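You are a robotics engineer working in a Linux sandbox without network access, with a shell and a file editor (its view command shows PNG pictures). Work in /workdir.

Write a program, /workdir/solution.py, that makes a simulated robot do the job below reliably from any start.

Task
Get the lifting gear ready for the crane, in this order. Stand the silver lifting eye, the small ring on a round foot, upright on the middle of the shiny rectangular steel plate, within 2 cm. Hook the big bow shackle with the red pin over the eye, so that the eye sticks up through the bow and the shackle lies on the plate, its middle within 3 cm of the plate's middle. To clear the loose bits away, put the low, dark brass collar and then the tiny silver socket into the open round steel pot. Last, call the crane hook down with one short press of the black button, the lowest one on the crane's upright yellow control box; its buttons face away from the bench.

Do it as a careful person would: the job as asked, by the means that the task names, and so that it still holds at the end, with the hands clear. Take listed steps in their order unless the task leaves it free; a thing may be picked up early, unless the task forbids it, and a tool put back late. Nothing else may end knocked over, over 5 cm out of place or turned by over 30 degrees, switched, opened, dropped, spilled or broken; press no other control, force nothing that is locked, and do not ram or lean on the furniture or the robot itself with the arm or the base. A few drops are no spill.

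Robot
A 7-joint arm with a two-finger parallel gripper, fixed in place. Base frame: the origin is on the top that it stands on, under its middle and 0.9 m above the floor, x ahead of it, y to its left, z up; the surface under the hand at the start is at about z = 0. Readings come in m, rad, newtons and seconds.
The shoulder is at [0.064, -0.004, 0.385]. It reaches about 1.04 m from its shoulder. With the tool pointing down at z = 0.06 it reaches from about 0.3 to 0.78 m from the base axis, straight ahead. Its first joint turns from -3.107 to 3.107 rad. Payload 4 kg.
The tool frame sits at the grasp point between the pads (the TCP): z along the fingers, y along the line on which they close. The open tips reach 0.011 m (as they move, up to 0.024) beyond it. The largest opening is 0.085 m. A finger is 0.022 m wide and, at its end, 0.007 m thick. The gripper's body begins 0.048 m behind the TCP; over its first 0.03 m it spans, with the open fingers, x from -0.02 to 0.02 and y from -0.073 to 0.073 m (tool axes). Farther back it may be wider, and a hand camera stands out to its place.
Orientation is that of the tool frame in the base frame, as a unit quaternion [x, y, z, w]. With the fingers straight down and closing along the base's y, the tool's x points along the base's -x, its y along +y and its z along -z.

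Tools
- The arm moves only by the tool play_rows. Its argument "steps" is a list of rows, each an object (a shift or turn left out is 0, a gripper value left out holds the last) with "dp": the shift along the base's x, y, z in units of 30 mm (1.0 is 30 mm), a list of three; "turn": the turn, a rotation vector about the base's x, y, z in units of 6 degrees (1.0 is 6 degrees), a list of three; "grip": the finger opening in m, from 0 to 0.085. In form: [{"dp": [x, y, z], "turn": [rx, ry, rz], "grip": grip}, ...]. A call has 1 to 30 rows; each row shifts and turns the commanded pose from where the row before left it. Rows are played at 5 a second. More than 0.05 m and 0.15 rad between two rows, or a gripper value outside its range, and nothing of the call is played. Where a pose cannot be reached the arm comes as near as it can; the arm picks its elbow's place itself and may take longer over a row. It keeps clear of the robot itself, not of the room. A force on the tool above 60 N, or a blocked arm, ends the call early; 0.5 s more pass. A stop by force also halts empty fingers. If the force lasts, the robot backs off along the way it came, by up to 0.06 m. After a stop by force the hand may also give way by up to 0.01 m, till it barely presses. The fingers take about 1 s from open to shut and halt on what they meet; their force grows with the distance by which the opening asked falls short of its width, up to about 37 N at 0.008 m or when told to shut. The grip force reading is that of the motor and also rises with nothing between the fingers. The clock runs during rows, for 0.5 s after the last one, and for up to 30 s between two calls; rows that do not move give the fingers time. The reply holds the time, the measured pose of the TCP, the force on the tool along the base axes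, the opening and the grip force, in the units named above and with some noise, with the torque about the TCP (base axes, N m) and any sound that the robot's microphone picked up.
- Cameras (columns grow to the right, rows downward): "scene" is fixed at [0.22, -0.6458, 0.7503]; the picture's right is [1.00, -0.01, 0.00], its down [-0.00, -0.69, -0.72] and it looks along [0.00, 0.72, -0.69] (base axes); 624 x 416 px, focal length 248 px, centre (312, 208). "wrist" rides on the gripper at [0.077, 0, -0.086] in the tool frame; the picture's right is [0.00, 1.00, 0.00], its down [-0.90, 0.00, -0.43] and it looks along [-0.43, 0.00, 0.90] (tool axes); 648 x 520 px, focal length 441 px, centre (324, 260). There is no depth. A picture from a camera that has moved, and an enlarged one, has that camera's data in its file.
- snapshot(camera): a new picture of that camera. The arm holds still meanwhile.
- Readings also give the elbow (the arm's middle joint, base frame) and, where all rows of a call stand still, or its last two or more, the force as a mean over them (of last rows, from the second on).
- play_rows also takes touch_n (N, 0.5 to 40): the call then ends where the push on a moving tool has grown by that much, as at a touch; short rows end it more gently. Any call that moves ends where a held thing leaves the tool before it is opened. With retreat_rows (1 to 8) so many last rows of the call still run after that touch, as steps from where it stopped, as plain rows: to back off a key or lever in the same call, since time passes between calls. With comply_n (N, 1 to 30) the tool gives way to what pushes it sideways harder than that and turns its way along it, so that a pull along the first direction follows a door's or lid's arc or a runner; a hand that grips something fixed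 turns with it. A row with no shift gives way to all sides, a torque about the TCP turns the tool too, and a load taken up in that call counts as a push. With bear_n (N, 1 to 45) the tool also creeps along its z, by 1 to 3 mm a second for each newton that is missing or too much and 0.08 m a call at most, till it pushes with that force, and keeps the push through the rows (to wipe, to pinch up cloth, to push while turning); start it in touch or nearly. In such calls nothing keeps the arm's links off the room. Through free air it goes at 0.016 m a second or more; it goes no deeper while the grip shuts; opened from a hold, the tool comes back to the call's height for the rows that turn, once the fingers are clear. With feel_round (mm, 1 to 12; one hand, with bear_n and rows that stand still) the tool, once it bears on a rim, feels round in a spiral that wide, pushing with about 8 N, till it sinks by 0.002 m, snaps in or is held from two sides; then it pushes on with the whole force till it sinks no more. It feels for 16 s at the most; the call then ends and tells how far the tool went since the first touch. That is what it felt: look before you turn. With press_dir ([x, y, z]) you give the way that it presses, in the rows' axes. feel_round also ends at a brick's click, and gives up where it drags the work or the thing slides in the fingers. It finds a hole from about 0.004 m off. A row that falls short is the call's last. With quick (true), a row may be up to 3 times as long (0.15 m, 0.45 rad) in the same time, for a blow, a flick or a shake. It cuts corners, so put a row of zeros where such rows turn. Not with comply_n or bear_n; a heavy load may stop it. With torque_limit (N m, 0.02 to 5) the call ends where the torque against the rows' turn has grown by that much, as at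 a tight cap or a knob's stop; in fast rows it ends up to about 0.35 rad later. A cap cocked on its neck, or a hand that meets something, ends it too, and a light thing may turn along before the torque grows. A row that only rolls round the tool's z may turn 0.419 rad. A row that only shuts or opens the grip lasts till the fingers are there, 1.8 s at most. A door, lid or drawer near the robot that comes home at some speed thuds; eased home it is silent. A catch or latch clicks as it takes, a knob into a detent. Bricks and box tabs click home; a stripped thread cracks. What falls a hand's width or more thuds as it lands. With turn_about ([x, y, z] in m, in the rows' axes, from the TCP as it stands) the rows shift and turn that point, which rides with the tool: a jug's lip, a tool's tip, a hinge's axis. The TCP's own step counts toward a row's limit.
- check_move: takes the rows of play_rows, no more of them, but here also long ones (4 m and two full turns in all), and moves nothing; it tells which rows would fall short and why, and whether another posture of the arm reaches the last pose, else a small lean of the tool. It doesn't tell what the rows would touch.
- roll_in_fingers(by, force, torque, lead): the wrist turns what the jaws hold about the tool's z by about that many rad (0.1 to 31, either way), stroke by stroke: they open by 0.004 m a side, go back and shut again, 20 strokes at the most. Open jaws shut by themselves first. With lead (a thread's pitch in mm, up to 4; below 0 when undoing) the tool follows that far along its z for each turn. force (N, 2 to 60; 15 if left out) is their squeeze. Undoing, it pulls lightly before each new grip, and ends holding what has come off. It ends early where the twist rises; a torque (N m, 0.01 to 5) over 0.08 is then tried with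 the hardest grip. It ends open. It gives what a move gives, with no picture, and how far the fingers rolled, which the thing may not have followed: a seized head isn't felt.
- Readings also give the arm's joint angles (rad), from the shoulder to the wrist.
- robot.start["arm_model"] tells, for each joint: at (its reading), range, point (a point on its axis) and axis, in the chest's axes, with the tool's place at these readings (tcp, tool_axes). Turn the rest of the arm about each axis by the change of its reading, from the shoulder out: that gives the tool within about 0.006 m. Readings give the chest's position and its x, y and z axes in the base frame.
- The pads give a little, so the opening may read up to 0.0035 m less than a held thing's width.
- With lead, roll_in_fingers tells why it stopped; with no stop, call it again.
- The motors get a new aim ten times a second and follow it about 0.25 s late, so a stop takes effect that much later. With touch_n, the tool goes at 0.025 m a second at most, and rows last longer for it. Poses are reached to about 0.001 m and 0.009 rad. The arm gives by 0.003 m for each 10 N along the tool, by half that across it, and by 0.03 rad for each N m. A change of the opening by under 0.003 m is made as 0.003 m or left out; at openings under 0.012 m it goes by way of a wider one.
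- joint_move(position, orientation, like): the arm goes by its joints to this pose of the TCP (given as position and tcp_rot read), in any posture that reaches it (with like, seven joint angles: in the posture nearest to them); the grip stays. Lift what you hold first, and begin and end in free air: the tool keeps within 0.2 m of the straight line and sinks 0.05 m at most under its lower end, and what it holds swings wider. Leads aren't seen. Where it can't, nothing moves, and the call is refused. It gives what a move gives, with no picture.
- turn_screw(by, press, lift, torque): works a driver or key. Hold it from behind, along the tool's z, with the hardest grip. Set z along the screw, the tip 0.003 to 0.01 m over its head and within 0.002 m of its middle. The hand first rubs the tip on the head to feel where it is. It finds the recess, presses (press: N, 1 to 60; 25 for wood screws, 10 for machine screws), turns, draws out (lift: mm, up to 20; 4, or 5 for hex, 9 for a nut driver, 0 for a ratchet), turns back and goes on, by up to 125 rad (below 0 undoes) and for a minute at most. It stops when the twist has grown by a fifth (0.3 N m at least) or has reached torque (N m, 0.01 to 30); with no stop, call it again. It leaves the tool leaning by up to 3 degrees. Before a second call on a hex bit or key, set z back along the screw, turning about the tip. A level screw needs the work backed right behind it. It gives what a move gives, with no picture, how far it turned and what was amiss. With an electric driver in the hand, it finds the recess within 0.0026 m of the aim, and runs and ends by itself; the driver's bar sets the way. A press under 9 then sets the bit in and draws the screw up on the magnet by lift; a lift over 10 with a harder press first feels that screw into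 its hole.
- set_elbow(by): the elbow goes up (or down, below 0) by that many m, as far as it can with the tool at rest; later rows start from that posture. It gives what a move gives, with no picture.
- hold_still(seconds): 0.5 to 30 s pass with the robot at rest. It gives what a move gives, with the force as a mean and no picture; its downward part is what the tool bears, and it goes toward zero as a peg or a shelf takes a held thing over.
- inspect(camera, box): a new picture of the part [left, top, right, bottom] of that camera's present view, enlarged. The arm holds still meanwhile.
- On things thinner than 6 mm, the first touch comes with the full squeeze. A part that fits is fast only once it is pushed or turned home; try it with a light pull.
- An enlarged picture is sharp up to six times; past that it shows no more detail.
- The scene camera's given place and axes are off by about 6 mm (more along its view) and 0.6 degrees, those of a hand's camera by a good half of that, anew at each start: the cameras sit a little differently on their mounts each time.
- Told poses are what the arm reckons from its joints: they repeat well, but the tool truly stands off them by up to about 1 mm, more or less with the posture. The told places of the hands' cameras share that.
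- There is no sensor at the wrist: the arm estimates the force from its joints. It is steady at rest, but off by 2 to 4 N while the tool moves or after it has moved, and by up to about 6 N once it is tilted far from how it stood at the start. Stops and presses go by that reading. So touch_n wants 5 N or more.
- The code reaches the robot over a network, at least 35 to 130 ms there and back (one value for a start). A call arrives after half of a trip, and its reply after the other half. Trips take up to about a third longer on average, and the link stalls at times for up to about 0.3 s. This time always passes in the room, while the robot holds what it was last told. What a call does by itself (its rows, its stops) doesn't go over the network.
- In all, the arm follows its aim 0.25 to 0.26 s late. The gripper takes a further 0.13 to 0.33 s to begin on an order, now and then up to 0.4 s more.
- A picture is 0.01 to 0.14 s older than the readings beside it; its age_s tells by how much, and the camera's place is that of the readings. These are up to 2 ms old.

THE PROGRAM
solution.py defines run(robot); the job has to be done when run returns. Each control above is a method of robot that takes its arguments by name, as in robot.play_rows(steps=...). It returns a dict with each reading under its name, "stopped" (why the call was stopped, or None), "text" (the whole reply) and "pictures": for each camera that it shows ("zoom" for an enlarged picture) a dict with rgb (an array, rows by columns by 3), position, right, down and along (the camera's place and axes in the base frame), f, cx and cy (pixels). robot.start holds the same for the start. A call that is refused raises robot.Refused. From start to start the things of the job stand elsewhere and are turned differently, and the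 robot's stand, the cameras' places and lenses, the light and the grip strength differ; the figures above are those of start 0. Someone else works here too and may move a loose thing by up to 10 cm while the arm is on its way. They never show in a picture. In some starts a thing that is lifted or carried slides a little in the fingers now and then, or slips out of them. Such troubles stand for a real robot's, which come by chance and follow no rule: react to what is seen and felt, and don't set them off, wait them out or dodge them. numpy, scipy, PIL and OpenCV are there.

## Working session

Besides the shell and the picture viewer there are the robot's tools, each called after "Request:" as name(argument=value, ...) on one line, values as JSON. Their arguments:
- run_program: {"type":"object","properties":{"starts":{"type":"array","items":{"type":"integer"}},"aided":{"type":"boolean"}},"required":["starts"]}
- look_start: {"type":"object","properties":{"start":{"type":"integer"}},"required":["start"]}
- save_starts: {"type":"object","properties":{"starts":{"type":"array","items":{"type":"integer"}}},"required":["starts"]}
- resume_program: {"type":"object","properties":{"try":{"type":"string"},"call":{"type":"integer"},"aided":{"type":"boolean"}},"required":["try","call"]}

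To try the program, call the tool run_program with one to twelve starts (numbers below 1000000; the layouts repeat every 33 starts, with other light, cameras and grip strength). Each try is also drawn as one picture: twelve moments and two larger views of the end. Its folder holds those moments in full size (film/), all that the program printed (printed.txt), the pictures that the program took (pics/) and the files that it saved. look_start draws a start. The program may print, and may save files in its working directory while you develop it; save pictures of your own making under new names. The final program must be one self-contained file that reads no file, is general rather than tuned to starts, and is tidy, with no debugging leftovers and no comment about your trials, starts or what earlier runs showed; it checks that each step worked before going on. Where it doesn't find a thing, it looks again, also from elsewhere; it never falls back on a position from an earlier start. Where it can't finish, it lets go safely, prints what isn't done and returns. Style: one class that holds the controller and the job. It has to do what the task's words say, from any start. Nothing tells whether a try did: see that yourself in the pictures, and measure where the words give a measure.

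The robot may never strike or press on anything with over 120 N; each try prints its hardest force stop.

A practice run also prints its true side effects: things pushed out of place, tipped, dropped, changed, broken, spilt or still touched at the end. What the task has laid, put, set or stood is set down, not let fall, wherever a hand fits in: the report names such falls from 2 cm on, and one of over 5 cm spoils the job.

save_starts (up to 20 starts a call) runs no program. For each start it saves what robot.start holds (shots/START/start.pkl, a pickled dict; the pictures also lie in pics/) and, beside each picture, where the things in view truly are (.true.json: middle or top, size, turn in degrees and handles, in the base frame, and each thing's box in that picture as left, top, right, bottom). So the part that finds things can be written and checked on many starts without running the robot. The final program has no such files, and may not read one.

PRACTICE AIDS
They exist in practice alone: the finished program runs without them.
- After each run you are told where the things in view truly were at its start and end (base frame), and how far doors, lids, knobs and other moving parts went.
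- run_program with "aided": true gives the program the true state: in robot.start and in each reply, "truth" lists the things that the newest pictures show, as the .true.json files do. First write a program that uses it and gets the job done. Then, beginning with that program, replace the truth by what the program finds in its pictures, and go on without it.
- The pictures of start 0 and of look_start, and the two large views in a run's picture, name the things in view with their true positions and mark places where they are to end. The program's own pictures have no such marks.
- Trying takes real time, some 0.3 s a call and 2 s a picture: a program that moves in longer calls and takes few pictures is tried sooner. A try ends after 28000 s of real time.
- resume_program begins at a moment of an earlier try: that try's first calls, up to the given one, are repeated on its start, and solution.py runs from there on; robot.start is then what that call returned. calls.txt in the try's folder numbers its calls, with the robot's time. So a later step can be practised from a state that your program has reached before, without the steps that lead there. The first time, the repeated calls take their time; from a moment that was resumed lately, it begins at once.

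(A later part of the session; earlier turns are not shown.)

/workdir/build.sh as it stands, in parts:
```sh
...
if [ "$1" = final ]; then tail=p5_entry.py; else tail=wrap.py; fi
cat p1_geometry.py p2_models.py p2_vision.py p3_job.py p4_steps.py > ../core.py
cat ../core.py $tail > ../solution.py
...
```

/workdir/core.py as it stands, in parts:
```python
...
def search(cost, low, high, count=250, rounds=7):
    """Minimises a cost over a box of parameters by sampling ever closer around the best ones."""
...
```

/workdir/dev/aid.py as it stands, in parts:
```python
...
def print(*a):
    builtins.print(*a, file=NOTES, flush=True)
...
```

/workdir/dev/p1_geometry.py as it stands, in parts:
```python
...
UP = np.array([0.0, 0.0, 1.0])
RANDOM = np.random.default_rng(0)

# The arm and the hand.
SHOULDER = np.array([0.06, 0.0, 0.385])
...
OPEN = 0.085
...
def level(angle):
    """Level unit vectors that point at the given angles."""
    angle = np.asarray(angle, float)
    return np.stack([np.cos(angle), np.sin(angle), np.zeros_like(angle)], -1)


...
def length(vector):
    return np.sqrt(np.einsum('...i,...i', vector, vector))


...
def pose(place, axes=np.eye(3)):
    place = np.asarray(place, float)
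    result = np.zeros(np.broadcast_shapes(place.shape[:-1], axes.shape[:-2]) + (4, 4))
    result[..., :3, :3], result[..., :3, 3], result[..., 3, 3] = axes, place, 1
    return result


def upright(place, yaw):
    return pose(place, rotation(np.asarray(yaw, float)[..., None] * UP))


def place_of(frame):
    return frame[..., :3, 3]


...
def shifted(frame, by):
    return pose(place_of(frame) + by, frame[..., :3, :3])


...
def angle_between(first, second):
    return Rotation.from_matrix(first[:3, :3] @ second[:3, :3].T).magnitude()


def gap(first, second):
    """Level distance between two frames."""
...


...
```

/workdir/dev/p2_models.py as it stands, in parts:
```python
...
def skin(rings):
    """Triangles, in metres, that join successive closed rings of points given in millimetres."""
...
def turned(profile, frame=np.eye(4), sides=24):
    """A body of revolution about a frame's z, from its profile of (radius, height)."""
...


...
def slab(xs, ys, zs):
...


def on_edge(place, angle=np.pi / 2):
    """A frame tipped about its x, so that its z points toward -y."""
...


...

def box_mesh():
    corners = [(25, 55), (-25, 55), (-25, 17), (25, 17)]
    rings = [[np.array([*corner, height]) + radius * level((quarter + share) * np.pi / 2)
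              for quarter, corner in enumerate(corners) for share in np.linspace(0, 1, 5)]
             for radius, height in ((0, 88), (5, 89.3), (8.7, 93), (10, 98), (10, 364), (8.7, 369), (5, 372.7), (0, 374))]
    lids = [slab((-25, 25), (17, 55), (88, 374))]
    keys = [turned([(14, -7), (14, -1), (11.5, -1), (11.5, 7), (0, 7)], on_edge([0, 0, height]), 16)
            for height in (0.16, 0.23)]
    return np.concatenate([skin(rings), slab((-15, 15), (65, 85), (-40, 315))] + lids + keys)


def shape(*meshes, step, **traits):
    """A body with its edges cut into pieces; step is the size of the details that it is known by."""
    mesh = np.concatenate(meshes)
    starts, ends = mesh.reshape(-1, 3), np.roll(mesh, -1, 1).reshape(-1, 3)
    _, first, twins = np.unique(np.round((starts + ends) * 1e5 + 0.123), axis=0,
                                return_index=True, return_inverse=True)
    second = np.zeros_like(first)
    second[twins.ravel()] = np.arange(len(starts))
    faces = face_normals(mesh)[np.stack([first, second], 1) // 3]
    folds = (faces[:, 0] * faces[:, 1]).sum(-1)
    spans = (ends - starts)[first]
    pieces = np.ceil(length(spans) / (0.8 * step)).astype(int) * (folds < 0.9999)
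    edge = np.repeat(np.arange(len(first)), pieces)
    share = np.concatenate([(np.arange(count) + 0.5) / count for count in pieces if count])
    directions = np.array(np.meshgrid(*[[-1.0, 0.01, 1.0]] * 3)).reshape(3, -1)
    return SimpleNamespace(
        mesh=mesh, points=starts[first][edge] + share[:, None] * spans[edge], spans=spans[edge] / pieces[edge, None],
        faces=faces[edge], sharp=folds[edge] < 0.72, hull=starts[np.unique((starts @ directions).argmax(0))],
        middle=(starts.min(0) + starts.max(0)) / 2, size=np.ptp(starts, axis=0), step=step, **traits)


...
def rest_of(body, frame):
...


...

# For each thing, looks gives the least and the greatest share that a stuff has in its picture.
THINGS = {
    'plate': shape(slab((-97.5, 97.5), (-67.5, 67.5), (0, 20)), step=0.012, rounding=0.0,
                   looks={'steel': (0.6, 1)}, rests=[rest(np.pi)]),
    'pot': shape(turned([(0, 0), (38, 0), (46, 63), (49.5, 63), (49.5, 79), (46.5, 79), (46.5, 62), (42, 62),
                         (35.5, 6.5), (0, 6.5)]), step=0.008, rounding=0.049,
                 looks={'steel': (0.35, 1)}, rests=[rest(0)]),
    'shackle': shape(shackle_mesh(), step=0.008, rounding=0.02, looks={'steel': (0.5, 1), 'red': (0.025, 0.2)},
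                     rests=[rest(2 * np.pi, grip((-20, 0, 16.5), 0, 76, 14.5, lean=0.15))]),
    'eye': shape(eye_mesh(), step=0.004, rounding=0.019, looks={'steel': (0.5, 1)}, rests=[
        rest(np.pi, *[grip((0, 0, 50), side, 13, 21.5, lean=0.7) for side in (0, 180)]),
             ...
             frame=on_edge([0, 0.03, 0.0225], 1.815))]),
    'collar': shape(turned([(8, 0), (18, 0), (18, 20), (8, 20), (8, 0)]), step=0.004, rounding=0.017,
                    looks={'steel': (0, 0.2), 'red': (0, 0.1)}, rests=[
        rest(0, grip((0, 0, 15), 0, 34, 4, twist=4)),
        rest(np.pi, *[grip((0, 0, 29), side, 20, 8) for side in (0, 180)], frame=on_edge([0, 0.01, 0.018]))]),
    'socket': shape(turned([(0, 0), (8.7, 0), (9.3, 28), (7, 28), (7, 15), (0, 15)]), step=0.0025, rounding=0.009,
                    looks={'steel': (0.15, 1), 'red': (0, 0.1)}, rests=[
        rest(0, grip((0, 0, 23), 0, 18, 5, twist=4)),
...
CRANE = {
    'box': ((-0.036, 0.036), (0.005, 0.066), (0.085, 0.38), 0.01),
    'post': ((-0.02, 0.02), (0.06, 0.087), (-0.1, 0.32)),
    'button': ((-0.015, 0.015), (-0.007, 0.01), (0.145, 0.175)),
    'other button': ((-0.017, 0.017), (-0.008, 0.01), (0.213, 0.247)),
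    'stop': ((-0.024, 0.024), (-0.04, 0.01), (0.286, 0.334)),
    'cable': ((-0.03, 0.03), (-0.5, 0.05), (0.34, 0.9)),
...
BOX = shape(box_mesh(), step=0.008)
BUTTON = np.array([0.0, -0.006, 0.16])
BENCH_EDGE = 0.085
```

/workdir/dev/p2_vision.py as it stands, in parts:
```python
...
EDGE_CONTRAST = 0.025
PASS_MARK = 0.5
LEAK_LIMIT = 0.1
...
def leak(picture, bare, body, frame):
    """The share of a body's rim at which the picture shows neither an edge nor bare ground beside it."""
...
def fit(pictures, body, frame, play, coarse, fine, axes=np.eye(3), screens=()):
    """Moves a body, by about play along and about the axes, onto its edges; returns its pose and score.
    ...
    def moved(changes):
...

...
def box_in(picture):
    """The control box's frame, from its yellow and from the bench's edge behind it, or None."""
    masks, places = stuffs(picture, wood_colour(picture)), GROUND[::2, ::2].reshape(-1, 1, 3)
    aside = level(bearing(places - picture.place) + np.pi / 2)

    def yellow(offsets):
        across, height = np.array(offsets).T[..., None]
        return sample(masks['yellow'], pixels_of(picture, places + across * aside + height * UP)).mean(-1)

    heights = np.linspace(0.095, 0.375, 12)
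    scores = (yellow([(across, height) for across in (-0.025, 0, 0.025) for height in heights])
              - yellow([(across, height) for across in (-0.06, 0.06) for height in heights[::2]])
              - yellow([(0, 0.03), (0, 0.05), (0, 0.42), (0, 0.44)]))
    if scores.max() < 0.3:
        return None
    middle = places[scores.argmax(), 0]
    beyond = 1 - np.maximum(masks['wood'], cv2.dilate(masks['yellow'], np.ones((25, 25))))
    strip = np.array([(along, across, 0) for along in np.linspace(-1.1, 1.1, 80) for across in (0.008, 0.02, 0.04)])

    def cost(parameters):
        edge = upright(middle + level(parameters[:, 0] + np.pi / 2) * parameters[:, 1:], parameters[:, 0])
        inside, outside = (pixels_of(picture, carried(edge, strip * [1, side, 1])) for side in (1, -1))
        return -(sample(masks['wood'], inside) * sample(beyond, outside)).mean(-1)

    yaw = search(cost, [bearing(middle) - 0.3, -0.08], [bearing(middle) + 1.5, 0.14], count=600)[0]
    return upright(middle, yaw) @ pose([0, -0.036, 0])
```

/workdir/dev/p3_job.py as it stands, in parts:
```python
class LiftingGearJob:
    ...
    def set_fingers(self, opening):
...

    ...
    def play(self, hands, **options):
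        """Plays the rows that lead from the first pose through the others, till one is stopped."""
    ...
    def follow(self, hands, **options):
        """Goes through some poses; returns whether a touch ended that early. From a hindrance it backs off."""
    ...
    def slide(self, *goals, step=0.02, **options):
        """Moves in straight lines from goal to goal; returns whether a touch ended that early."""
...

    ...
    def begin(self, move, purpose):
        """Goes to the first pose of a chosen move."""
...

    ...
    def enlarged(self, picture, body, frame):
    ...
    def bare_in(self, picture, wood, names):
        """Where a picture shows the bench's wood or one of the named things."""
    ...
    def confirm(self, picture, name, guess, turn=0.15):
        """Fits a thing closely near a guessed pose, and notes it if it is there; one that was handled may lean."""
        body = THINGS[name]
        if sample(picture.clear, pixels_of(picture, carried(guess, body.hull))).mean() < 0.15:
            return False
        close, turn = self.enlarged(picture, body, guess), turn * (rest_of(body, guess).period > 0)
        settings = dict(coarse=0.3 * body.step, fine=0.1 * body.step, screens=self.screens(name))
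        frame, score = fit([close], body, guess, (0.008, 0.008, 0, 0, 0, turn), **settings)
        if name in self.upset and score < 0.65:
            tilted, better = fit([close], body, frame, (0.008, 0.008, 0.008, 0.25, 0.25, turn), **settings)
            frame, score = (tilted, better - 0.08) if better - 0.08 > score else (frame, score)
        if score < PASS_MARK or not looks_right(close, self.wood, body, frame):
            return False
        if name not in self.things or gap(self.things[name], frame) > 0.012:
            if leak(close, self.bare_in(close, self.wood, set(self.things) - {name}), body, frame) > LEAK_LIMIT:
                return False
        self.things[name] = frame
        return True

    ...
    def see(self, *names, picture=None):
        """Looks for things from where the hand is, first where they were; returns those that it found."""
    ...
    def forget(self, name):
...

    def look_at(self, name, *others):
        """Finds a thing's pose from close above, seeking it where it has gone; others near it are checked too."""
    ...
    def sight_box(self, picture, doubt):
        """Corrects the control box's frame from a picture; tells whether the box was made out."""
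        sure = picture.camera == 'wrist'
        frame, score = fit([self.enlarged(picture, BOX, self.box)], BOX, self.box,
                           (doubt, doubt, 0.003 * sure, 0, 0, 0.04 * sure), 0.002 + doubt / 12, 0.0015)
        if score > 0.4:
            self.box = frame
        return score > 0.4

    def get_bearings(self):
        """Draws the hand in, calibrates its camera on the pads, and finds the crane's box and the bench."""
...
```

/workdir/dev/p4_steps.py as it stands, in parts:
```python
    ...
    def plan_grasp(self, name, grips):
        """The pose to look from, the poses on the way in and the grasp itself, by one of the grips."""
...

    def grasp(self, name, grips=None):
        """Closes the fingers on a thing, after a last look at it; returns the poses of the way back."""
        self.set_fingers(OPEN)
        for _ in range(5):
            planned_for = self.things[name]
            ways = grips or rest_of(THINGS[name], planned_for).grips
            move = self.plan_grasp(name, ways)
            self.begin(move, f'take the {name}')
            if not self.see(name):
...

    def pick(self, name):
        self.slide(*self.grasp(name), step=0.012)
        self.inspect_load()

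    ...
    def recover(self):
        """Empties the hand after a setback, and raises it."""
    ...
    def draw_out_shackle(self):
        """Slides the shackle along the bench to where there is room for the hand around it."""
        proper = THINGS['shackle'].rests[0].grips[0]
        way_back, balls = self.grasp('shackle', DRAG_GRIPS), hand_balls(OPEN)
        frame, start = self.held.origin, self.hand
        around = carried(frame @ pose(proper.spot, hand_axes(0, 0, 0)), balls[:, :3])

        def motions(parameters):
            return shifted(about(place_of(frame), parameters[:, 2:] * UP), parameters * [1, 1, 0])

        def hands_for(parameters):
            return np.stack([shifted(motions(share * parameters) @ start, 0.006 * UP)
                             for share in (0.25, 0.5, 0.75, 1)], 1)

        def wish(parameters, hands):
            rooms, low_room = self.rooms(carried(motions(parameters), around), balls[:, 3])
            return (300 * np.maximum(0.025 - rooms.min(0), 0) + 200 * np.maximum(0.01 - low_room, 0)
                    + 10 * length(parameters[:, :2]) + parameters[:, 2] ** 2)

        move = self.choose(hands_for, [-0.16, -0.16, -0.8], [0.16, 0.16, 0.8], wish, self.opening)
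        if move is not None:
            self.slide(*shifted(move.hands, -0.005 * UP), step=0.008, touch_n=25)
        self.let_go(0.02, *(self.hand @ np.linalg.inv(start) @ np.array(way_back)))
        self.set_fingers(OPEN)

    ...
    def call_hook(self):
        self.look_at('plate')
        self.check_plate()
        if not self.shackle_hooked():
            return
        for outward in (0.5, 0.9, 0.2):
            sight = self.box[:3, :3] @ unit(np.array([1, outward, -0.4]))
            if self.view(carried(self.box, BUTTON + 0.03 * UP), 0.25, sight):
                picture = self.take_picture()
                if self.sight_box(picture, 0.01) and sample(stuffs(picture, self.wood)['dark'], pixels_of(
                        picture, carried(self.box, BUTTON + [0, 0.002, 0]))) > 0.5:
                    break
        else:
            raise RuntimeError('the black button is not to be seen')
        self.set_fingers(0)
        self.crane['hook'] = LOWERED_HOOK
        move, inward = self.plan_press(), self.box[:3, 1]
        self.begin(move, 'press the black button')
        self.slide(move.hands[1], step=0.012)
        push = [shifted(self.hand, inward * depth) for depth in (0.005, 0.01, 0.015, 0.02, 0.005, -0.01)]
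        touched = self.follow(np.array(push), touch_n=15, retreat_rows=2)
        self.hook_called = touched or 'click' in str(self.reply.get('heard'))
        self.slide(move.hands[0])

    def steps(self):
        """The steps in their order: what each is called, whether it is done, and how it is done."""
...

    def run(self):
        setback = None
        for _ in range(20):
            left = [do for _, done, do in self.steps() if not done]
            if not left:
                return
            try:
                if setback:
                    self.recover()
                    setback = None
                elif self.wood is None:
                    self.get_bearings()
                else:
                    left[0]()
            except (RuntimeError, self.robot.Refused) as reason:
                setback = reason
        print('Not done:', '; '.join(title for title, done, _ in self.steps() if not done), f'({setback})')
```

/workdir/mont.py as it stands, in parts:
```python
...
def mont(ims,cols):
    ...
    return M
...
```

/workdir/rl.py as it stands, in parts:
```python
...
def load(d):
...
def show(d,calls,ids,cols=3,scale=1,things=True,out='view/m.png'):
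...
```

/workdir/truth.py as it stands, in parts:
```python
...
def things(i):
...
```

```bash
cd /workdir/dev && python - <<'EOF'
s=open('p2_models.py').read()
old=s[s.index("def box_mesh():"):s.index("def shape(")]
new='''def box_mesh():
    corners = [(28.5, 59), (-28.5, 59), (-28.5, 20), (28.5, 20)]
    profile = [(0, 81), (5, 82.3), (8.7, 86), (10, 91), (10, 362), (8.7, 367), (5, 370.7), (0, 372)]
    rings = [[np.array([*corner, height]) + radius * level((quarter + share) * np.pi / 2)
              for quarter, corner in enumerate(corners) for share in np.linspace(0, 1, 5)]
             for radius, height in profile]
    core, post = slab((-28.5, 28.5), (20, 59), (81, 372)), slab((-16, 16), (69, 90.5), (-40, 300))
    keys = [turned([(12.5, -10), (12.5, 5), (0, 5)], on_edge([0, 0, height]), 16) for height in (0.16, 0.23)]
    stop = turned([(8.5, -10), (8.5, 24), (17, 24), (20.3, 30), (20.3, 34), (17, 40), (0, 40)],
                  on_edge([0, 0, 0.31]), 16)
    return np.concatenate([skin(rings), core, post, stop] + keys)


'''
s=s.replace(old,new)
s=s.replace("""    'box': ((-0.036, 0.036), (0.005, 0.066), (0.085, 0.38), 0.01),
    'post': ((-0.02, 0.02), (0.06, 0.087), (-0.1, 0.32)),""","""    'box': ((-0.04, 0.04), (0.008, 0.07), (0.079, 0.375), 0.01),
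    'post': ((-0.018, 0.018), (0.06, 0.092), (-0.1, 0.305)),""")
s=s.replace("((-0.024, 0.024), (-0.04, 0.01), (0.286, 0.334))","((-0.024, 0.024), (-0.043, 0.01), (0.286, 0.334))")
s=s.replace("BUTTON = np.array([0.0, -0.006, 0.16])","BUTTON = np.array([0.0, -0.005, 0.16])")
s=s.replace("step=0.012, rounding=0.0,\n","step=0.012, rounding=0.0, mark=0.78,\n").replace("step=0.008, rounding=0.049,\n","step=0.008, rounding=0.049, mark=0.62,\n")
s=s.replace("step=0.008, rounding=0.02, looks=","step=0.008, rounding=0.02, mark=0.65,\n                     looks=").replace("step=0.004, rounding=0.019, looks","step=0.004, rounding=0.019, mark=0.56, looks")
s=s.replace("step=0.004, rounding=0.017,\n","step=0.004, rounding=0.017, mark=0.62,\n").replace("step=0.0025, rounding=0.009,\n","step=0.0025,\n                    rounding=0.009, mark=0.56,")
s=s.replace("mark=0.56,                    looks","mark=0.56, looks")
s=s.replace("# For each thing, looks gives the least and the greatest share that a stuff has in its picture.","# For each thing, mark is the score that its edges need at a place where it was not expected,\n# and looks gives the least and the greatest share that a stuff has in its picture.")
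open('p2_models.py','w').write(s)

s=open('p2_vision.py').read()
s=s.replace("return upright(middle, yaw) @ pose([0, -0.036, 0])","return upright(middle, yaw) @ pose([0, -0.04, 0])").replace("PASS_MARK = 0.5","PASS_MARK = 0.45")
open('p2_vision.py','w').write(s)

s=open('p3_job.py').read()
s=s.replace('''            if leak(close, self.bare_in(close, self.wood, set(self.things) - {name}), body, frame) > LEAK_LIMIT:
                return False''','''            bare = self.bare_in(close, self.wood, set(self.things) - {name})
            if score < body.mark or leak(close, bare, body, frame) > LEAK_LIMIT:
                return False''')
s=s.replace('''        sure = picture.camera == 'wrist'
        frame, score = fit([self.enlarged(picture, BOX, self.box)], BOX, self.box,
                           (doubt, doubt, 0.003 * sure, 0, 0, 0.04 * sure), 0.002 + doubt / 12, 0.0015)''','''        play = doubt, doubt, 0, 0, 0, 0.04 * (picture.camera == 'wrist')
        frame, score = fit([self.enlarged(picture, BOX, self.box)], BOX, self.box, play, 0.002 + doubt / 12, 0.0012)''')
open('p3_job.py','w').write(s)

s=open('p4_steps.py').read()
old=s[s.index("    def grasp(self"):s.index("    def pick(self")]
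new='''    def close_in(self, name, grips):
        """Brings the open fingers just over a thing; returns the grip and its poses, or None if the thing moved."""
        planned_for = self.things[name]
        move = self.plan_grasp(name, grips)
        self.begin(move, f'take the {name}')
        chosen, hands = grips[int(move.parameters[3])], move.hands
        for stage in (0, 1):
            if not self.see(name):
                self.look_at(name)
                return None
            if gap(planned_for, self.things[name]) > 0.006 or angle_between(planned_for, self.things[name]) > 0.15:
                return None
            hands = self.things[name] @ np.linalg.inv(planned_for) @ move.hands
            if stage == 0:
                self.set_fingers(chosen.opening)
                self.slide(hands[1])
        return chosen, hands

    def grasp(self, name, grips=None):
        """Closes the fingers on a thing, after a last look at it; returns the poses of the way back."""
        for _ in range(5):
            self.set_fingers(OPEN)
            ready = self.close_in(name, grips or rest_of(THINGS[name], self.things[name]).grips)
            if ready:
                break
        else:
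            raise RuntimeError(f'the {name} does not keep still')
        frame, (chosen, (over, near, _, closed)) = self.things[name], ready
        waist = -0.008 * frame[:3, 0] * (chosen.width > 0.07)
        self.upset.add(name)
        self.slide(shifted(near, waist), shifted(closed, waist), closed, touch_n=10)
        if length(place_of(self.hand) - place_of(closed)) < 0.004:
            self.set_fingers(0)
        if abs(self.opening - chosen.width) > 0.005:
            self.set_fingers(chosen.opening)
            self.slide(shifted(near, waist), over)
            raise RuntimeError(f'the fingers missed the {name}')
        self.held = SimpleNamespace(name=name, frame=np.linalg.inv(self.hand) @ frame, width=self.opening)
        self.forget(name)
        return near, over

'''
s=s.replace(old,new)
s=s.replace("frame, start = self.held.origin, self.hand","frame, start = self.hand @ self.held.frame, self.hand")
s=s.replace('''        push = [shifted(self.hand, inward * depth) for depth in (0.005, 0.01, 0.015, 0.02, 0.005, -0.01)]
        touched = self.follow(np.array(push), touch_n=15, retreat_rows=2)
        self.hook_called = touched or 'click' in str(self.reply.get('heard'))
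''','''        depths = np.array([0, 0.005, 0.01, 0.015, 0.02, 0.005, -0.005])
        self.play(shifted(self.hand, depths[:, None] * inward), touch_n=15, retreat_rows=2)
        self.hook_called = 'click' in str(self.reply.get('heard'))
''')
old=s[s.index("    def run(self):"):]
new='''    def run(self):
        setback = None
        for _ in range(ROUNDS):
            left = [do for _, done, do in self.steps() if not done]
            try:
                if setback:
                    self.recover()
                    setback = None
                elif not left:
                    return
                elif self.wood is None:
                    self.get_bearings()
                else:
                    left[0]()
            except (RuntimeError, self.robot.Refused) as reason:
                setback = reason
        print('Not done:', '; '.join(title for title, done, _ in self.steps() if not done), f'({setback})')
'''
s=s.replace(old,new)
open('p4_steps.py','w').write(s)
s=open('p1_geometry.py').read()
s=s.replace("RANDOM = np.random.default_rng(0)\n","RANDOM = np.random.default_rng(0)\nROUNDS = 24\n")
open('p1_geometry.py','w').write(s)
EOF
cd ..; ./build.sh; export OMP_NUM_THREADS=1 OPENBLAS_NUM_THREADS=1; python kin.py 2
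```

```text
1500 solution.py
2 cpu 9 t 128 []
```

Request:
run_program(starts=[1,2,3,5,7,10], aided=true)

```text
start 1: the program ran to its end; ended at 387 s after 291 calls; force stops 0; side effects: none; picture: runs/016_start1/film.png
truly, at the start (base frame, m): lifting eye middle [0.386, 0.181, 0.031], turned 43.0 degrees; jig plate middle [0.184, -0.271, 0.01], turned -85.0 degrees; big bow shackle middle [0.443, -0.176, 0.014], turned -90.0 degrees; brass collar middle [0.722, -0.105, 0.01], turned 72.0 degrees; oil pot middle [0.767, -0.245, 0.04], turned 38.0 degrees; socket middle [0.396, -0.353, 0.014], turned 69.0 degrees; crane hoist down button middle [0.558, -0.494, 0.16], slid to -0.0 (shut 0.0, open 0.005); dot marker mark button middle [0.745, 0.005, 0.059], slid to -0.0 (shut 0.0, open 0.005); dot marker stylus middle [0.83, 0.07, 0.174], slid to 0.0 (shut 0.0, open 0.058); micrometer middle [0.398, 0.094, 0.008], turned -3.0 degrees; crane hoist up button middle [0.558, -0.494, 0.23], slid to -0.0 (shut 0.0, open 0.005); crane emergency stop middle [0.558, -0.52, 0.31], slid to 0.0 (shut 0.0, open 0.012); paste tin middle [0.57, 0.28, 0.035], turned -3.0 degrees; dot marker power switch middle [0.905, 0.02, 0.065], turned to 0.0 degrees (shut 0.0, open 90.0)
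truly, at the end (base frame, m): lifting eye middle [0.185, -0.27, 0.051], turned -87.0 degrees; jig plate middle [0.184, -0.271, 0.01], turned -85.0 degrees; big bow shackle middle [0.185, -0.26, 0.035], turned -88.0 degrees; brass collar middle [0.777, -0.258, 0.016], turned -113.0 degrees; oil pot middle [0.768, -0.245, 0.04], turned 37.0 degrees; crane hoist down button middle [0.558, -0.494, 0.16], slid to -0.0 (shut 0.0, open 0.005); crane emergency stop middle [0.558, -0.52, 0.31], slid to 0.0 (shut 0.0, open 0.012); crane hoist up button middle [0.558, -0.494, 0.23], slid to -0.0 (shut 0.0, open 0.005)
truly, parts that move: crane hoist down button slides from 0 (shut) to 5 (open) mm: -0 at the start, -0 to -0 on the way, -0 at the end; dot marker mark button slides from 0 (shut) to 5 (open) mm: -0 at the start, -0 to -0 on the way, -0 at the end; dot marker stylus slides from 0 (shut) to 58 (open) mm: 0 at the start, 0 to 0 on the way, 0 at the end; crane hoist up button slides from 0 (shut) to 5 (open) mm: -0 at the start, -0 to -0 on the way, -0 at the end; crane emergency stop slides from 0 (shut) to 12 (open) mm: 0 at the start, 0 to 0 on the way, 0 at the end; dot marker power switch turns from 0 (shut) to 90 (open) degrees: 0 at the start, 0 to 0 on the way, 0 at the end; demagnetiser power switch turns from 0 (shut) to 90 (open) degrees: 90 at the start, 90 to 90 on the way, 90 at the end; main bench gauge drawer slides from 0 (shut) to 400 (open) mm: 0 at the start, 0 to 0 on the way, 0 at the end
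Not done: call the hook down (the black button is not to be seen)

start 2: the program ran to its end; ended at 342 s after 280 calls; force stops 0; side effects: none; picture: runs/016_start2/film.png
truly, at the start (base frame, m): lifting eye middle [0.512, -0.058, 0.031], turned 36.0 degrees; jig plate middle [0.42, -0.291, 0.01], turned 0.0 degrees; big bow shackle middle [0.375, -0.122, 0.014], turned -90.0 degrees; brass collar middle [0.601, 0.013, 0.01], turned 74.0 degrees; oil pot middle [0.786, -0.109, 0.04], turned -69.0 degrees; socket middle [0.747, -0.208, 0.014], turned 117.0 degrees; crane hoist down button middle [0.558, -0.444, 0.16], slid to -0.0 (shut 0.0, open 0.005); crane hoist up button middle [0.558, -0.444, 0.23], slid to -0.0 (shut 0.0, open 0.005); crane emergency stop middle [0.558, -0.47, 0.31], slid to 0.0 (shut 0.0, open 0.012); micrometer middle [0.498, 0.053, 0.008], turned -3.0 degrees; dot marker mark button middle [0.745, 0.055, 0.059], slid to -0.0 (shut 0.0, open 0.005)
truly, at the end (base frame, m): lifting eye middle [0.421, -0.292, 0.051], turned 0.0 degrees; jig plate middle [0.42, -0.291, 0.01], turned 0.0 degrees; big bow shackle middle [0.432, -0.293, 0.035], turned 178.0 degrees; oil pot middle [0.786, -0.109, 0.04], turned -68.0 degrees; socket middle [0.805, -0.096, 0.034], turned 153.0 degrees; crane hoist down button middle [0.558, -0.444, 0.16], slid to -0.0 (shut 0.0, open 0.005); crane hoist up button middle [0.558, -0.444, 0.23], slid to -0.0 (shut 0.0, open 0.005); crane emergency stop middle [0.558, -0.47, 0.31], slid to 0.0 (shut 0.0, open 0.012)
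truly, parts that move: crane hoist down button slides from 0 (shut) to 5 (open) mm: -0 at the start, -0 to -0 on the way, -0 at the end; crane hoist up button slides from 0 (shut) to 5 (open) mm: -0 at the start, -0 to -0 on the way, -0 at the end; crane emergency stop slides from 0 (shut) to 12 (open) mm: 0 at the start, 0 to 0 on the way, 0 at the end; dot marker mark button slides from 0 (shut) to 5 (open) mm: -0 at the start, -0 to -0 on the way, -0 at the end; dot marker stylus slides from 0 (shut) to 58 (open) mm: 0 at the start, 0 to 0 on the way, 0 at the end; dot marker power switch turns from 0 (shut) to 90 (open) degrees: 0 at the start, 0 to 0 on the way, 0 at the end; main bench gauge drawer slides from 0 (shut) to 400 (open) mm: 0 at the start, 0 to 0 on the way, 0 at the end

start 3: the program ran to its end; ended at 274 s after 201 calls; force stops 0; side effects: none; picture: runs/016_start3/film.png
truly, at the start (base frame, m): lifting eye middle [0.56, -0.05, 0.031], turned -109.0 degrees; jig plate middle [0.309, -0.257, 0.01], turned 1.0 degrees; big bow shackle middle [0.402, -0.077, 0.014], turned -90.0 degrees; brass collar middle [0.659, 0.042, 0.01], turned 79.0 degrees; oil pot middle [0.859, -0.08, 0.04], turned -146.0 degrees; socket middle [0.66, -0.34, 0.014], turned -62.0 degrees; crane hoist down button middle [0.558, -0.494, 0.16], slid to -0.0 (shut 0.0, open 0.005); crane emergency stop middle [0.558, -0.52, 0.31], slid to 0.0 (shut 0.0, open 0.012); crane hoist up button middle [0.558, -0.494, 0.23], slid to -0.0 (shut 0.0, open 0.005)
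truly, at the end (base frame, m): lifting eye middle [0.31, -0.258, 0.051], turned -179.0 degrees; jig plate middle [0.309, -0.257, 0.01], turned 1.0 degrees; big bow shackle middle [0.323, -0.258, 0.034], turned -179.0 degrees; oil pot middle [0.859, -0.079, 0.04], turned -146.0 degrees; crane hoist down button middle [0.558, -0.494, 0.16], slid to -0.0 (shut 0.0, open 0.005); crane hoist up button middle [0.558, -0.494, 0.23], slid to -0.0 (shut 0.0, open 0.005); crane emergency stop middle [0.558, -0.52, 0.31], slid to 0.0 (shut 0.0, open 0.012)
truly, parts that move: crane hoist down button slides from 0 (shut) to 5 (open) mm: -0 at the start, -0 to -0 on the way, -0 at the end; crane emergency stop slides from 0 (shut) to 12 (open) mm: 0 at the start, 0 to 0 on the way, 0 at the end; crane hoist up button slides from 0 (shut) to 5 (open) mm: -0 at the start, -0 to -0 on the way, -0 at the end; dot marker mark button slides from 0 (shut) to 5 (open) mm: -0 at the start, -0 to -0 on the way, -0 at the end; dot marker stylus slides from 0 (shut) to 58 (open) mm: 0 at the start, 0 to 0 on the way, 0 at the end; dot marker power switch turns from 0 (shut) to 90 (open) degrees: 0 at the start, 0 to 0 on the way, 0 at the end; main bench gauge drawer slides from 0 (shut) to 400 (open) mm: 0 at the start, 0 to 0 on the way, 0 at the end

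start 5: the program ran to its end; ended at 221 s after 136 calls; force stops 0; side effects: shackle is still touched; picture: runs/016_start5/film.png
truly, at the start (base frame, m): lifting eye middle [0.543, 0.15, 0.031], turned 90.0 degrees; jig plate middle [0.333, -0.101, 0.01], turned 129.0 degrees; big bow shackle middle [0.271, 0.111, 0.014], turned -90.0 degrees; brass collar middle [0.607, 0.114, 0.01], turned 113.0 degrees; oil pot middle [0.872, -0.164, 0.04], turned 175.0 degrees; socket middle [0.566, 0.045, 0.014], turned -90.0 degrees; crane hoist down button middle [0.458, -0.294, 0.16], slid to -0.0 (shut 0.0, open 0.005); crane emergency stop middle [0.458, -0.32, 0.31], slid to 0.0 (shut 0.0, open 0.012); crane hoist up button middle [0.458, -0.294, 0.23], slid to -0.0 (shut 0.0, open 0.005)
truly, at the end (base frame, m): lifting eye middle [0.335, -0.103, 0.051], turned 129.0 degrees; jig plate middle [0.333, -0.101, 0.01], turned 129.0 degrees; big bow shackle middle [0.345, -0.113, 0.132], turned 130.0 degrees; brass collar middle [0.607, 0.114, 0.01], turned 113.0 degrees; oil pot middle [0.872, -0.164, 0.04], turned 175.0 degrees; socket middle [0.566, 0.045, 0.014], turned -90.0 degrees; crane hoist down button middle [0.458, -0.294, 0.16], slid to -0.0 (shut 0.0, open 0.005); crane hoist up button middle [0.458, -0.294, 0.23], slid to -0.0 (shut 0.0, open 0.005); crane emergency stop middle [0.458, -0.32, 0.31], slid to 0.0 (shut 0.0, open 0.012)
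truly, parts that move: crane hoist down button slides from 0 (shut) to 5 (open) mm: -0 at the start, -0 to -0 on the way, -0 at the end; crane emergency stop slides from 0 (shut) to 12 (open) mm: 0 at the start, 0 to 0 on the way, 0 at the end; crane hoist up button slides from 0 (shut) to 5 (open) mm: -0 at the start, -0 to -0 on the way, -0 at the end; dot marker mark button slides from 0 (shut) to 5 (open) mm: -0 at the start, -0 to -0 on the way, -0 at the end; dot marker stylus slides from 0 (shut) to 58 (open) mm: 0 at the start, 0 to 0 on the way, 0 at the end; dot marker power switch turns from 0 (shut) to 90 (open) degrees: 0 at the start, 0 to 0 on the way, 0 at the end; main bench gauge drawer slides from 0 (shut) to 400 (open) mm: 0 at the start, 0 to 0 on the way, 0 at the end
Not done: hook the shackle over the eye; put the collar into the pot; put the socket into the pot; call the hook down (there is no clear way to set the shackle down)

start 7: the program ran to its end; ended at 364 s after 284 calls; force stops 0; side effects: none; picture: runs/016_start7/film.png
truly, at the start (base frame, m): lifting eye middle [0.497, 0.497, 0.031], turned 135.0 degrees; jig plate middle [0.463, 0.061, 0.01], turned 58.0 degrees; big bow shackle middle [0.275, 0.186, 0.014], turned -45.0 degrees; brass collar middle [0.582, 0.457, 0.01], turned -11.0 degrees; oil pot middle [0.7, 0.416, 0.04], turned 64.0 degrees; crane hoist down button middle [0.743, 0.116, 0.16], slid to -0.0 (shut 0.0, open 0.005); crane emergency stop middle [0.762, 0.098, 0.31], slid to 0.0 (shut 0.0, open 0.012)
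truly, at the end (base frame, m): lifting eye middle [0.463, 0.062, 0.051], turned 58.0 degrees; jig plate middle [0.463, 0.061, 0.01], turned 58.0 degrees; big bow shackle middle [0.468, 0.071, 0.035], turned -122.0 degrees; oil pot middle [0.699, 0.414, 0.04], turned 63.0 degrees; crane hoist down button middle [0.743, 0.116, 0.16], slid to -0.0 (shut 0.0, open 0.005); crane hoist up button middle [0.743, 0.116, 0.23], slid to -0.0 (shut 0.0, open 0.005); crane emergency stop middle [0.762, 0.098, 0.31], slid to 0.0 (shut 0.0, open 0.012)
truly, parts that move: crane hoist down button slides from 0 (shut) to 5 (open) mm: -0 at the start, -0 to -0 on the way, -0 at the end; crane emergency stop slides from 0 (shut) to 12 (open) mm: 0 at the start, 0 to 0 on the way, 0 at the end; crane hoist up button slides from 0 (shut) to 5 (open) mm: -0 at the start, -0 to -0 on the way, -0 at the end; dot marker mark button slides from 0 (shut) to 5 (open) mm: -0 at the start, -0 to -0 on the way, -0 at the end; main bench gauge drawer slides from 0 (shut) to 400 (open) mm: 0 at the start, 0 to 0 on the way, 0 at the end; main bench drill drawer slides from 0 (shut) to 400 (open) mm: 0 at the start, 0 to 0 on the way, 0 at the end

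start 10: the program ran to its end; ended at 239 s after 178 calls; force stops 0; side effects: none; picture: runs/016_start10/film.png
truly, at the start (base frame, m): lifting eye middle [0.498, -0.035, 0.031], turned 67.0 degrees; jig plate middle [0.238, -0.305, 0.01], turned 24.0 degrees; big bow shackle middle [0.381, -0.117, 0.014], turned -135.0 degrees; brass collar middle [0.396, -0.39, 0.01], turned 153.0 degrees; oil pot middle [0.63, -0.631, 0.04], turned -131.0 degrees; socket middle [0.47, -0.401, 0.014], turned -49.0 degrees; crane emergency stop middle [0.169, -0.55, 0.31], slid to 0.0 (shut 0.0, open 0.012); dot marker mark button middle [0.672, -0.311, 0.059], slid to -0.0 (shut 0.0, open 0.005); dot marker stylus middle [0.778, -0.325, 0.174], slid to 0.0 (shut 0.0, open 0.058)
truly, at the end (base frame, m): lifting eye middle [0.245, -0.3, 0.051], turned -156.0 degrees; jig plate middle [0.238, -0.305, 0.01], turned 24.0 degrees; big bow shackle middle [0.255, -0.296, 0.034], turned -155.0 degrees; oil pot middle [0.632, -0.636, 0.04], turned -132.0 degrees; crane hoist down button middle [0.187, -0.531, 0.16], slid to -0.0 (shut 0.0, open 0.005); crane hoist up button middle [0.187, -0.531, 0.23], slid to -0.0 (shut 0.0, open 0.005); crane emergency stop middle [0.169, -0.55, 0.31], slid to 0.0 (shut 0.0, open 0.012)
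truly, parts that move: crane emergency stop slides from 0 (shut) to 12 (open) mm: 0 at the start, 0 to 0 on the way, 0 at the end; dot marker mark button slides from 0 (shut) to 5 (open) mm: -0 at the start, -0 to -0 on the way, -0 at the end; dot marker stylus slides from 0 (shut) to 58 (open) mm: 0 at the start, 0 to 0 on the way, 0 at the end; crane hoist down button slides from 0 (shut) to 5 (open) mm: -0 at the start, -0 to -0 on the way, -0 at the end; crane hoist up button slides from 0 (shut) to 5 (open) mm: -0 at the start, -0 to -0 on the way, -0 at the end; dot marker power switch turns from 0 (shut) to 90 (open) degrees: 0 at the start, 0 to 0 on the way, 0 at the end
```

```bash
cd /workdir; cat > an.py <<'EOF'
"""Prints the unusual lines of the runs' notes."""
import sys,re,glob
for d in sorted(sum([glob.glob(f'runs/{a}*') for a in sys.argv[1:]],[]),key=lambda s:(s.split('_')[0],int(s.split('start')[1]))):
    L=open(d+'/notes.txt').read().split('\n'); out=[]
    for l in L:
        m=re.search(r'err \[(.*?)\]',l); big=m and max(abs(int(x)) for x in m.group(1).split(','))>4
        if re.search('SETBACK|NO PLAN|TRAVEL|REFUSED|Error|seek \[\'\w+\'\]|draw_out|put_aside|hidden|END',l) or ('MOVED' in l and not re.search(r'(collar|socket).*, (1\d|2\d)\] ',l.split(']',1)[-1] and l) ) or ('stopped' in l and 'changed by' not in l) or ('False' in l and not big) or ('False' not in l and big):
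            out.append(re.sub(r' c\d+ +',' ',l).replace('np.','').replace('True_','T').strip()[:130])
    print('==',d[5:]); 
    if len(out)>26: out=out[:22]+['...%d more'%(len(out)-25)]+out[-3:]
    print('\n'.join(out))
EOF
python an.py 016 2>/dev/null
```

```text
== 016_start1
51 t82 load eye 0.35/0.49 [-2, 0, 47] err [0, -4, 5] yaw -0 tilt 10/0 op 0.0127
55 t85 load eye 0.44/0.40 [-2, 0, 47] err [-1, -3, 5] yaw 0 tilt 2/9 op 0.0127
153 t213 stopped stopped in row 12: the force on the tool changed b [1.1, 0.0, 2.0]
174 t241 SETBACK the black button is not to be seen
187 t258 SETBACK the black button is not to be seen
200 t274 SETBACK the black button is not to be seen
213 t290 SETBACK the black button is not to be seen
226 t306 SETBACK the black button is not to be seen
239 t323 SETBACK the black button is not to be seen
252 t338 SETBACK the black button is not to be seen
265 t354 SETBACK the black button is not to be seen
278 t370 SETBACK the black button is not to be seen
291 t386 SETBACK the black button is not to be seen
291 t386 END [T, T, T, T, False]
== 016_start2
6 t10 box scene True 0.69 [559, -455, 0] -0.1 err [1, -11, 0]
50 t73 confirm plate True 0.68   err [-10, -1, 0] yaw -0 tilt 0/0
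58 t77 confirm plate True 0.68   err [-11, -2, 0] yaw -0 tilt 0/0
62 t79 confirm plate True 0.65   err [-20, -2, 0] yaw -0 tilt 0/0
69 t88 SETBACK the plate does not keep still
71 t90 put_aside
98 t124 confirm plate True 0.67   err [-12, -2, 0] yaw -0 tilt 0/0
102 t126 confirm plate True 0.64   err [-21, -2, 0] yaw -0 tilt 0/0
105 t129 load eye 0.43/0.57 [-3, 1, 49] err [5, -1, 3] yaw 0 tilt 13/0 op 0.0127
206 t248 load socket 0.33/0.62 [-6, 1, 50] err [-7, 0, -12] yaw 0 tilt 22/13 op 0.0172
211 t253 load socket 0.40/0.55 [-6, 1, 53] err [-5, 6, -14] yaw 0 tilt 25/12 op 0.0172
217 t260 MOVED socket [801, -107, 40] [805, -96, 34] 153.0 52
224 t265 confirm socket True 0.61/0.49  leak 0.00 err [-4, -5, -18] yaw 0 tilt 90/52
236 t281 SETBACK the black button is not to be seen
249 t298 SETBACK the black button is not to be seen
262 t314 SETBACK the black button is not to be seen
280 t342 END [T, T, T, T, True]
== 016_start3
6 t8 box scene True 0.71 [569, -495, 0] -1.9 err [11, -1, 0]
56 t91 confirm plate True 0.79  leak 0.04 err [-12, 0, 0] yaw -0 tilt 0/0
185 t250 SETBACK the black button is not to be seen
201 t274 END [T, T, T, T, True]
== 016_start5
6 t10 box scene True 0.74 [466, -288, 0] 0.8 err [9, 6, 0]
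72 t103 confirm eye False 0.27/0.21   err [2, 1, 0] yaw -0 tilt 0/0
94 t127 SETBACK the shackle does not go down over the eye
96 t131 put_aside
96 t131 NO PLAN plan_setting
96 t131 SETBACK there is no clear way to set the shackle down
98 t135 put_aside
98 t135 NO PLAN plan_setting
98 t135 SETBACK there is no clear way to set the shackle down
100 t140 put_aside
100 t140 NO PLAN plan_setting
100 t140 SETBACK there is no clear way to set the shackle down
102 t144 put_aside
102 t144 NO PLAN plan_setting
102 t144 SETBACK there is no clear way to set the shackle down
104 t148 put_aside
104 t148 NO PLAN plan_setting
104 t148 SETBACK there is no clear way to set the shackle down
106 t153 put_aside
106 t153 NO PLAN plan_setting
106 t153 SETBACK there is no clear way to set the shackle down
108 t157 put_aside
...42 more
136 t221 NO PLAN plan_setting
136 t221 SETBACK there is no clear way to set the shackle down
136 t221 END [T, False, False_, False_, False]
== 016_start7
45 t61 confirm plate True 0.60   err [-5, -6, 0] yaw 0 tilt 0/0
48 t63 confirm plate True 0.60   err [-9, -13, 0] yaw 0 tilt 0/0
98 t130 put_aside
214 t274 load socket 0.54/0.64 [-22, -1, 48] err [-8, -2, -12] yaw 0 tilt 15/1 op 0.0168
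217 t278 load socket 0.50/0.50 [-22, -1, 48] err [-6, -7, -10] yaw 0 tilt 24/11 op 0.0168
221 t280 stopped stopped in row 12: the force on the tool changed b [-0.3, 0.1, -0.9]
228 t290 confirm socket True 0.72   err [-1, -1, -19] yaw 0 tilt 0/0
240 t306 SETBACK the black button is not to be seen
253 t321 SETBACK the black button is not to be seen
266 t336 SETBACK the black button is not to be seen
284 t364 END [T, T, T, T, True]
== 016_start10
54 t88 confirm plate True 0.66   err [8, 4, 0] yaw 0 tilt 0/0
178 t239 END [T, T, T, T, True]
```

```bash
cd /workdir; sed -n '/hook_shackle/,$p' runs/016_start5/notes.txt | head -42 | cut -c1-120; grep -A8 -m1 call_hook runs/016_start1/notes.txt | tail -3;  grep -A11 -m1 call_hook runs/016_start1/notes.txt | tail -3; grep -B12 -A3 put_aside runs/016_start7/notes.txt | cut -c1-120; python - <<'EOF'
from rl import *
ims=[]
for run,ids in (('016_start2',[50,62,206]),('016_start7',[48,214,228]),('016_start5',[72,78]),('016_start1',[168])):
    d,c=load(run)
    for i in ids:
        while not c[i][2]['pictures']: i-=1
        show(d,c,[i],cols=1,scale=0.8); ims.append(cv2.imread('view/m.png'))
cv2.imwrite('view/m.png',mont(ims,3))
EOF
```

```text
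 54 t74 c11 hook_shackle
 54 t74 c11 look_at shackle
 57 t77 c11   confirm shackle True 0.85   err [0, -1, 0] yaw 0 tilt 0/3
 57 t77 c12   plan plan_grasp [0.0, 0.0, -0.0, 0.41]
 57 t77 c12 grasp shackle
 58 t78 c12   plan plan_grasp [-0.0, 0.0, -0.0, 0.08]
 60 t81 c13   confirm shackle True 0.83   err [0, -1, 0] yaw -0 tilt 0/3
 63 t83 c13   confirm shackle True 0.83   err [0, -1, 0] yaw -0 tilt 0/3
 67 t91 c13   load shackle 0.28/0.82 [26, -1, 12] err [0, 0, 1] yaw 1 tilt 20/17 op 0.0764
 67 t91 c13 bring eye
 67 t91 c13   plan plan_setting [-0.0, 0.0, -0.0, 0.7]
 70 t103 c14   load shackle 0.68/0.67 [26, -1, 12] err [0, 1, 2] yaw 0 tilt 20/17 op 0.0764
 72 t103 c14   confirm eye False 0.27/0.21   err [2, 1, 0] yaw -0 tilt 0/0
 72 t103 c15 look_at eye
 75 t108 c16   confirm eye True 0.65/0.61   err [3, 0, 0] yaw -0 tilt 0/0
 78 t112 c17   load shackle 0.69/0.69 [26, -1, 12] err [-1, 2, 2] yaw -0 tilt 20/17 op 0.0764
 80 t112 c17   confirm eye False 0.34/0.37   err [11, -8, 0] yaw 6 tilt 0/0
 82 t114 c17 stopped stopped in row 7: the force on the tool changed by [-1.6, 1.3, -11.4]
 82 t116 c17   lowered 29 [-1.6, 1.3, -11.4]
 84 t118 c17   load shackle 0.20/0.62 [27, 0, 9] err [1, 1, 2] yaw 0 tilt 33/30 op 0.076
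 86 t118 c17   confirm eye False 0.13/0.15   err [13, 5, 0] yaw -2 tilt 0/0
 88 t119 c17 stopped stopped in row 7: the force on the tool changed by [-1.4, 2.4, -12.6]
 88 t122 c17   lowered 29 [-1.4, 2.4, -12.6]
 90 t123 c17   load shackle 0.63/0.62 [27, 0, 9] err [2, 1, 1] yaw 0 tilt 33/29 op 0.076
 92 t123 c17   confirm eye False 0.12/0.15   err [13, 5, 0] yaw 2 tilt 0/0
 94 t125 c17 stopped stopped in row 7: the force on the tool changed by [-0.1, 1.3, -10.5]
 94 t127 c17   lowered 29 [-0.1, 1.3, -10.5]
 94 t127 c17 SETBACK the shackle does not go down over the eye
 94 t127 c17 recover
 96 t131 c17 put_aside
 96 t131 c19   NO PLAN plan_setting
 96 t131 c19 SETBACK there is no clear way to set the shackle down
 96 t131 c19 recover
 98 t135 c19 put_aside
 98 t135 c21   NO PLAN plan_setting
 98 t135 c21 SETBACK there is no clear way to set the shackle down
 98 t135 c21 recover
100 t140 c21 put_aside
100 t140 c24   NO PLAN plan_setting
100 t140 c24 SETBACK there is no clear way to set the shackle down
100 t140 c24 recover
102 t144 c24 put_aside
168 t232 c24   confirm plate True 0.98   err [0, 1, 0] yaw -0 tilt 0/0
170 t236 c25   box wrist True 0.83 [559, -493, 0] -0.5 err [1, 1, 0]
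172 t239 c25   box wrist True 0.75 [559, -492, 0] 0.1 err [1, 2, 0]
174 t241 c25   box wrist True 0.75 [559, -494, 0] -0.6 err [1, 0, 0]
174 t241 c25 SETBACK the black button is not to be seen
174 t241 c25 recover
 82 t113 c14 look_at shackle eye plate
 85 t115 c14   confirm shackle True 0.83   err [0, 0, -1] yaw -0 tilt 0/3
 86 t115 c14   confirm eye True 0.85   err [0, 1, 0] yaw 0 tilt 0/0
 86 t115 c14   confirm plate True 0.98   err [0, 1, 0] yaw 0 tilt 0/0
 86 t115 c14 stand_eye
 86 t115 c14 look_at plate
 88 t117 c14   confirm plate True 0.98   err [0, 2, 0] yaw 0 tilt 0/0
 88 t117 c15 grasp shackle
 89 t118 c15   plan plan_grasp [0.0, 0.0, 0.0, 0.5]
 91 t120 c15   confirm shackle True 0.72   err [0, 0, -1] yaw -0 tilt 0/3
 94 t123 c15   confirm shackle True 0.71   err [0, 0, -1] yaw -0 tilt 0/3
 98 t130 c15   load shackle 0.56/0.79 [22, 0, 16] err [0, 1, 0] yaw 0 tilt 7/3 op 0.0763
 98 t130 c15 put_aside
 98 t130 c16   plan plan_setting [0.01, 0.01, -0.0, 31.97]
101 t138 c16 stopped stopped in row 9: the force on the tool changed by [0.8, -0.3, -12.4]
101 t140 c16   lowered 2 [0.8, -0.3, -12.4]
```

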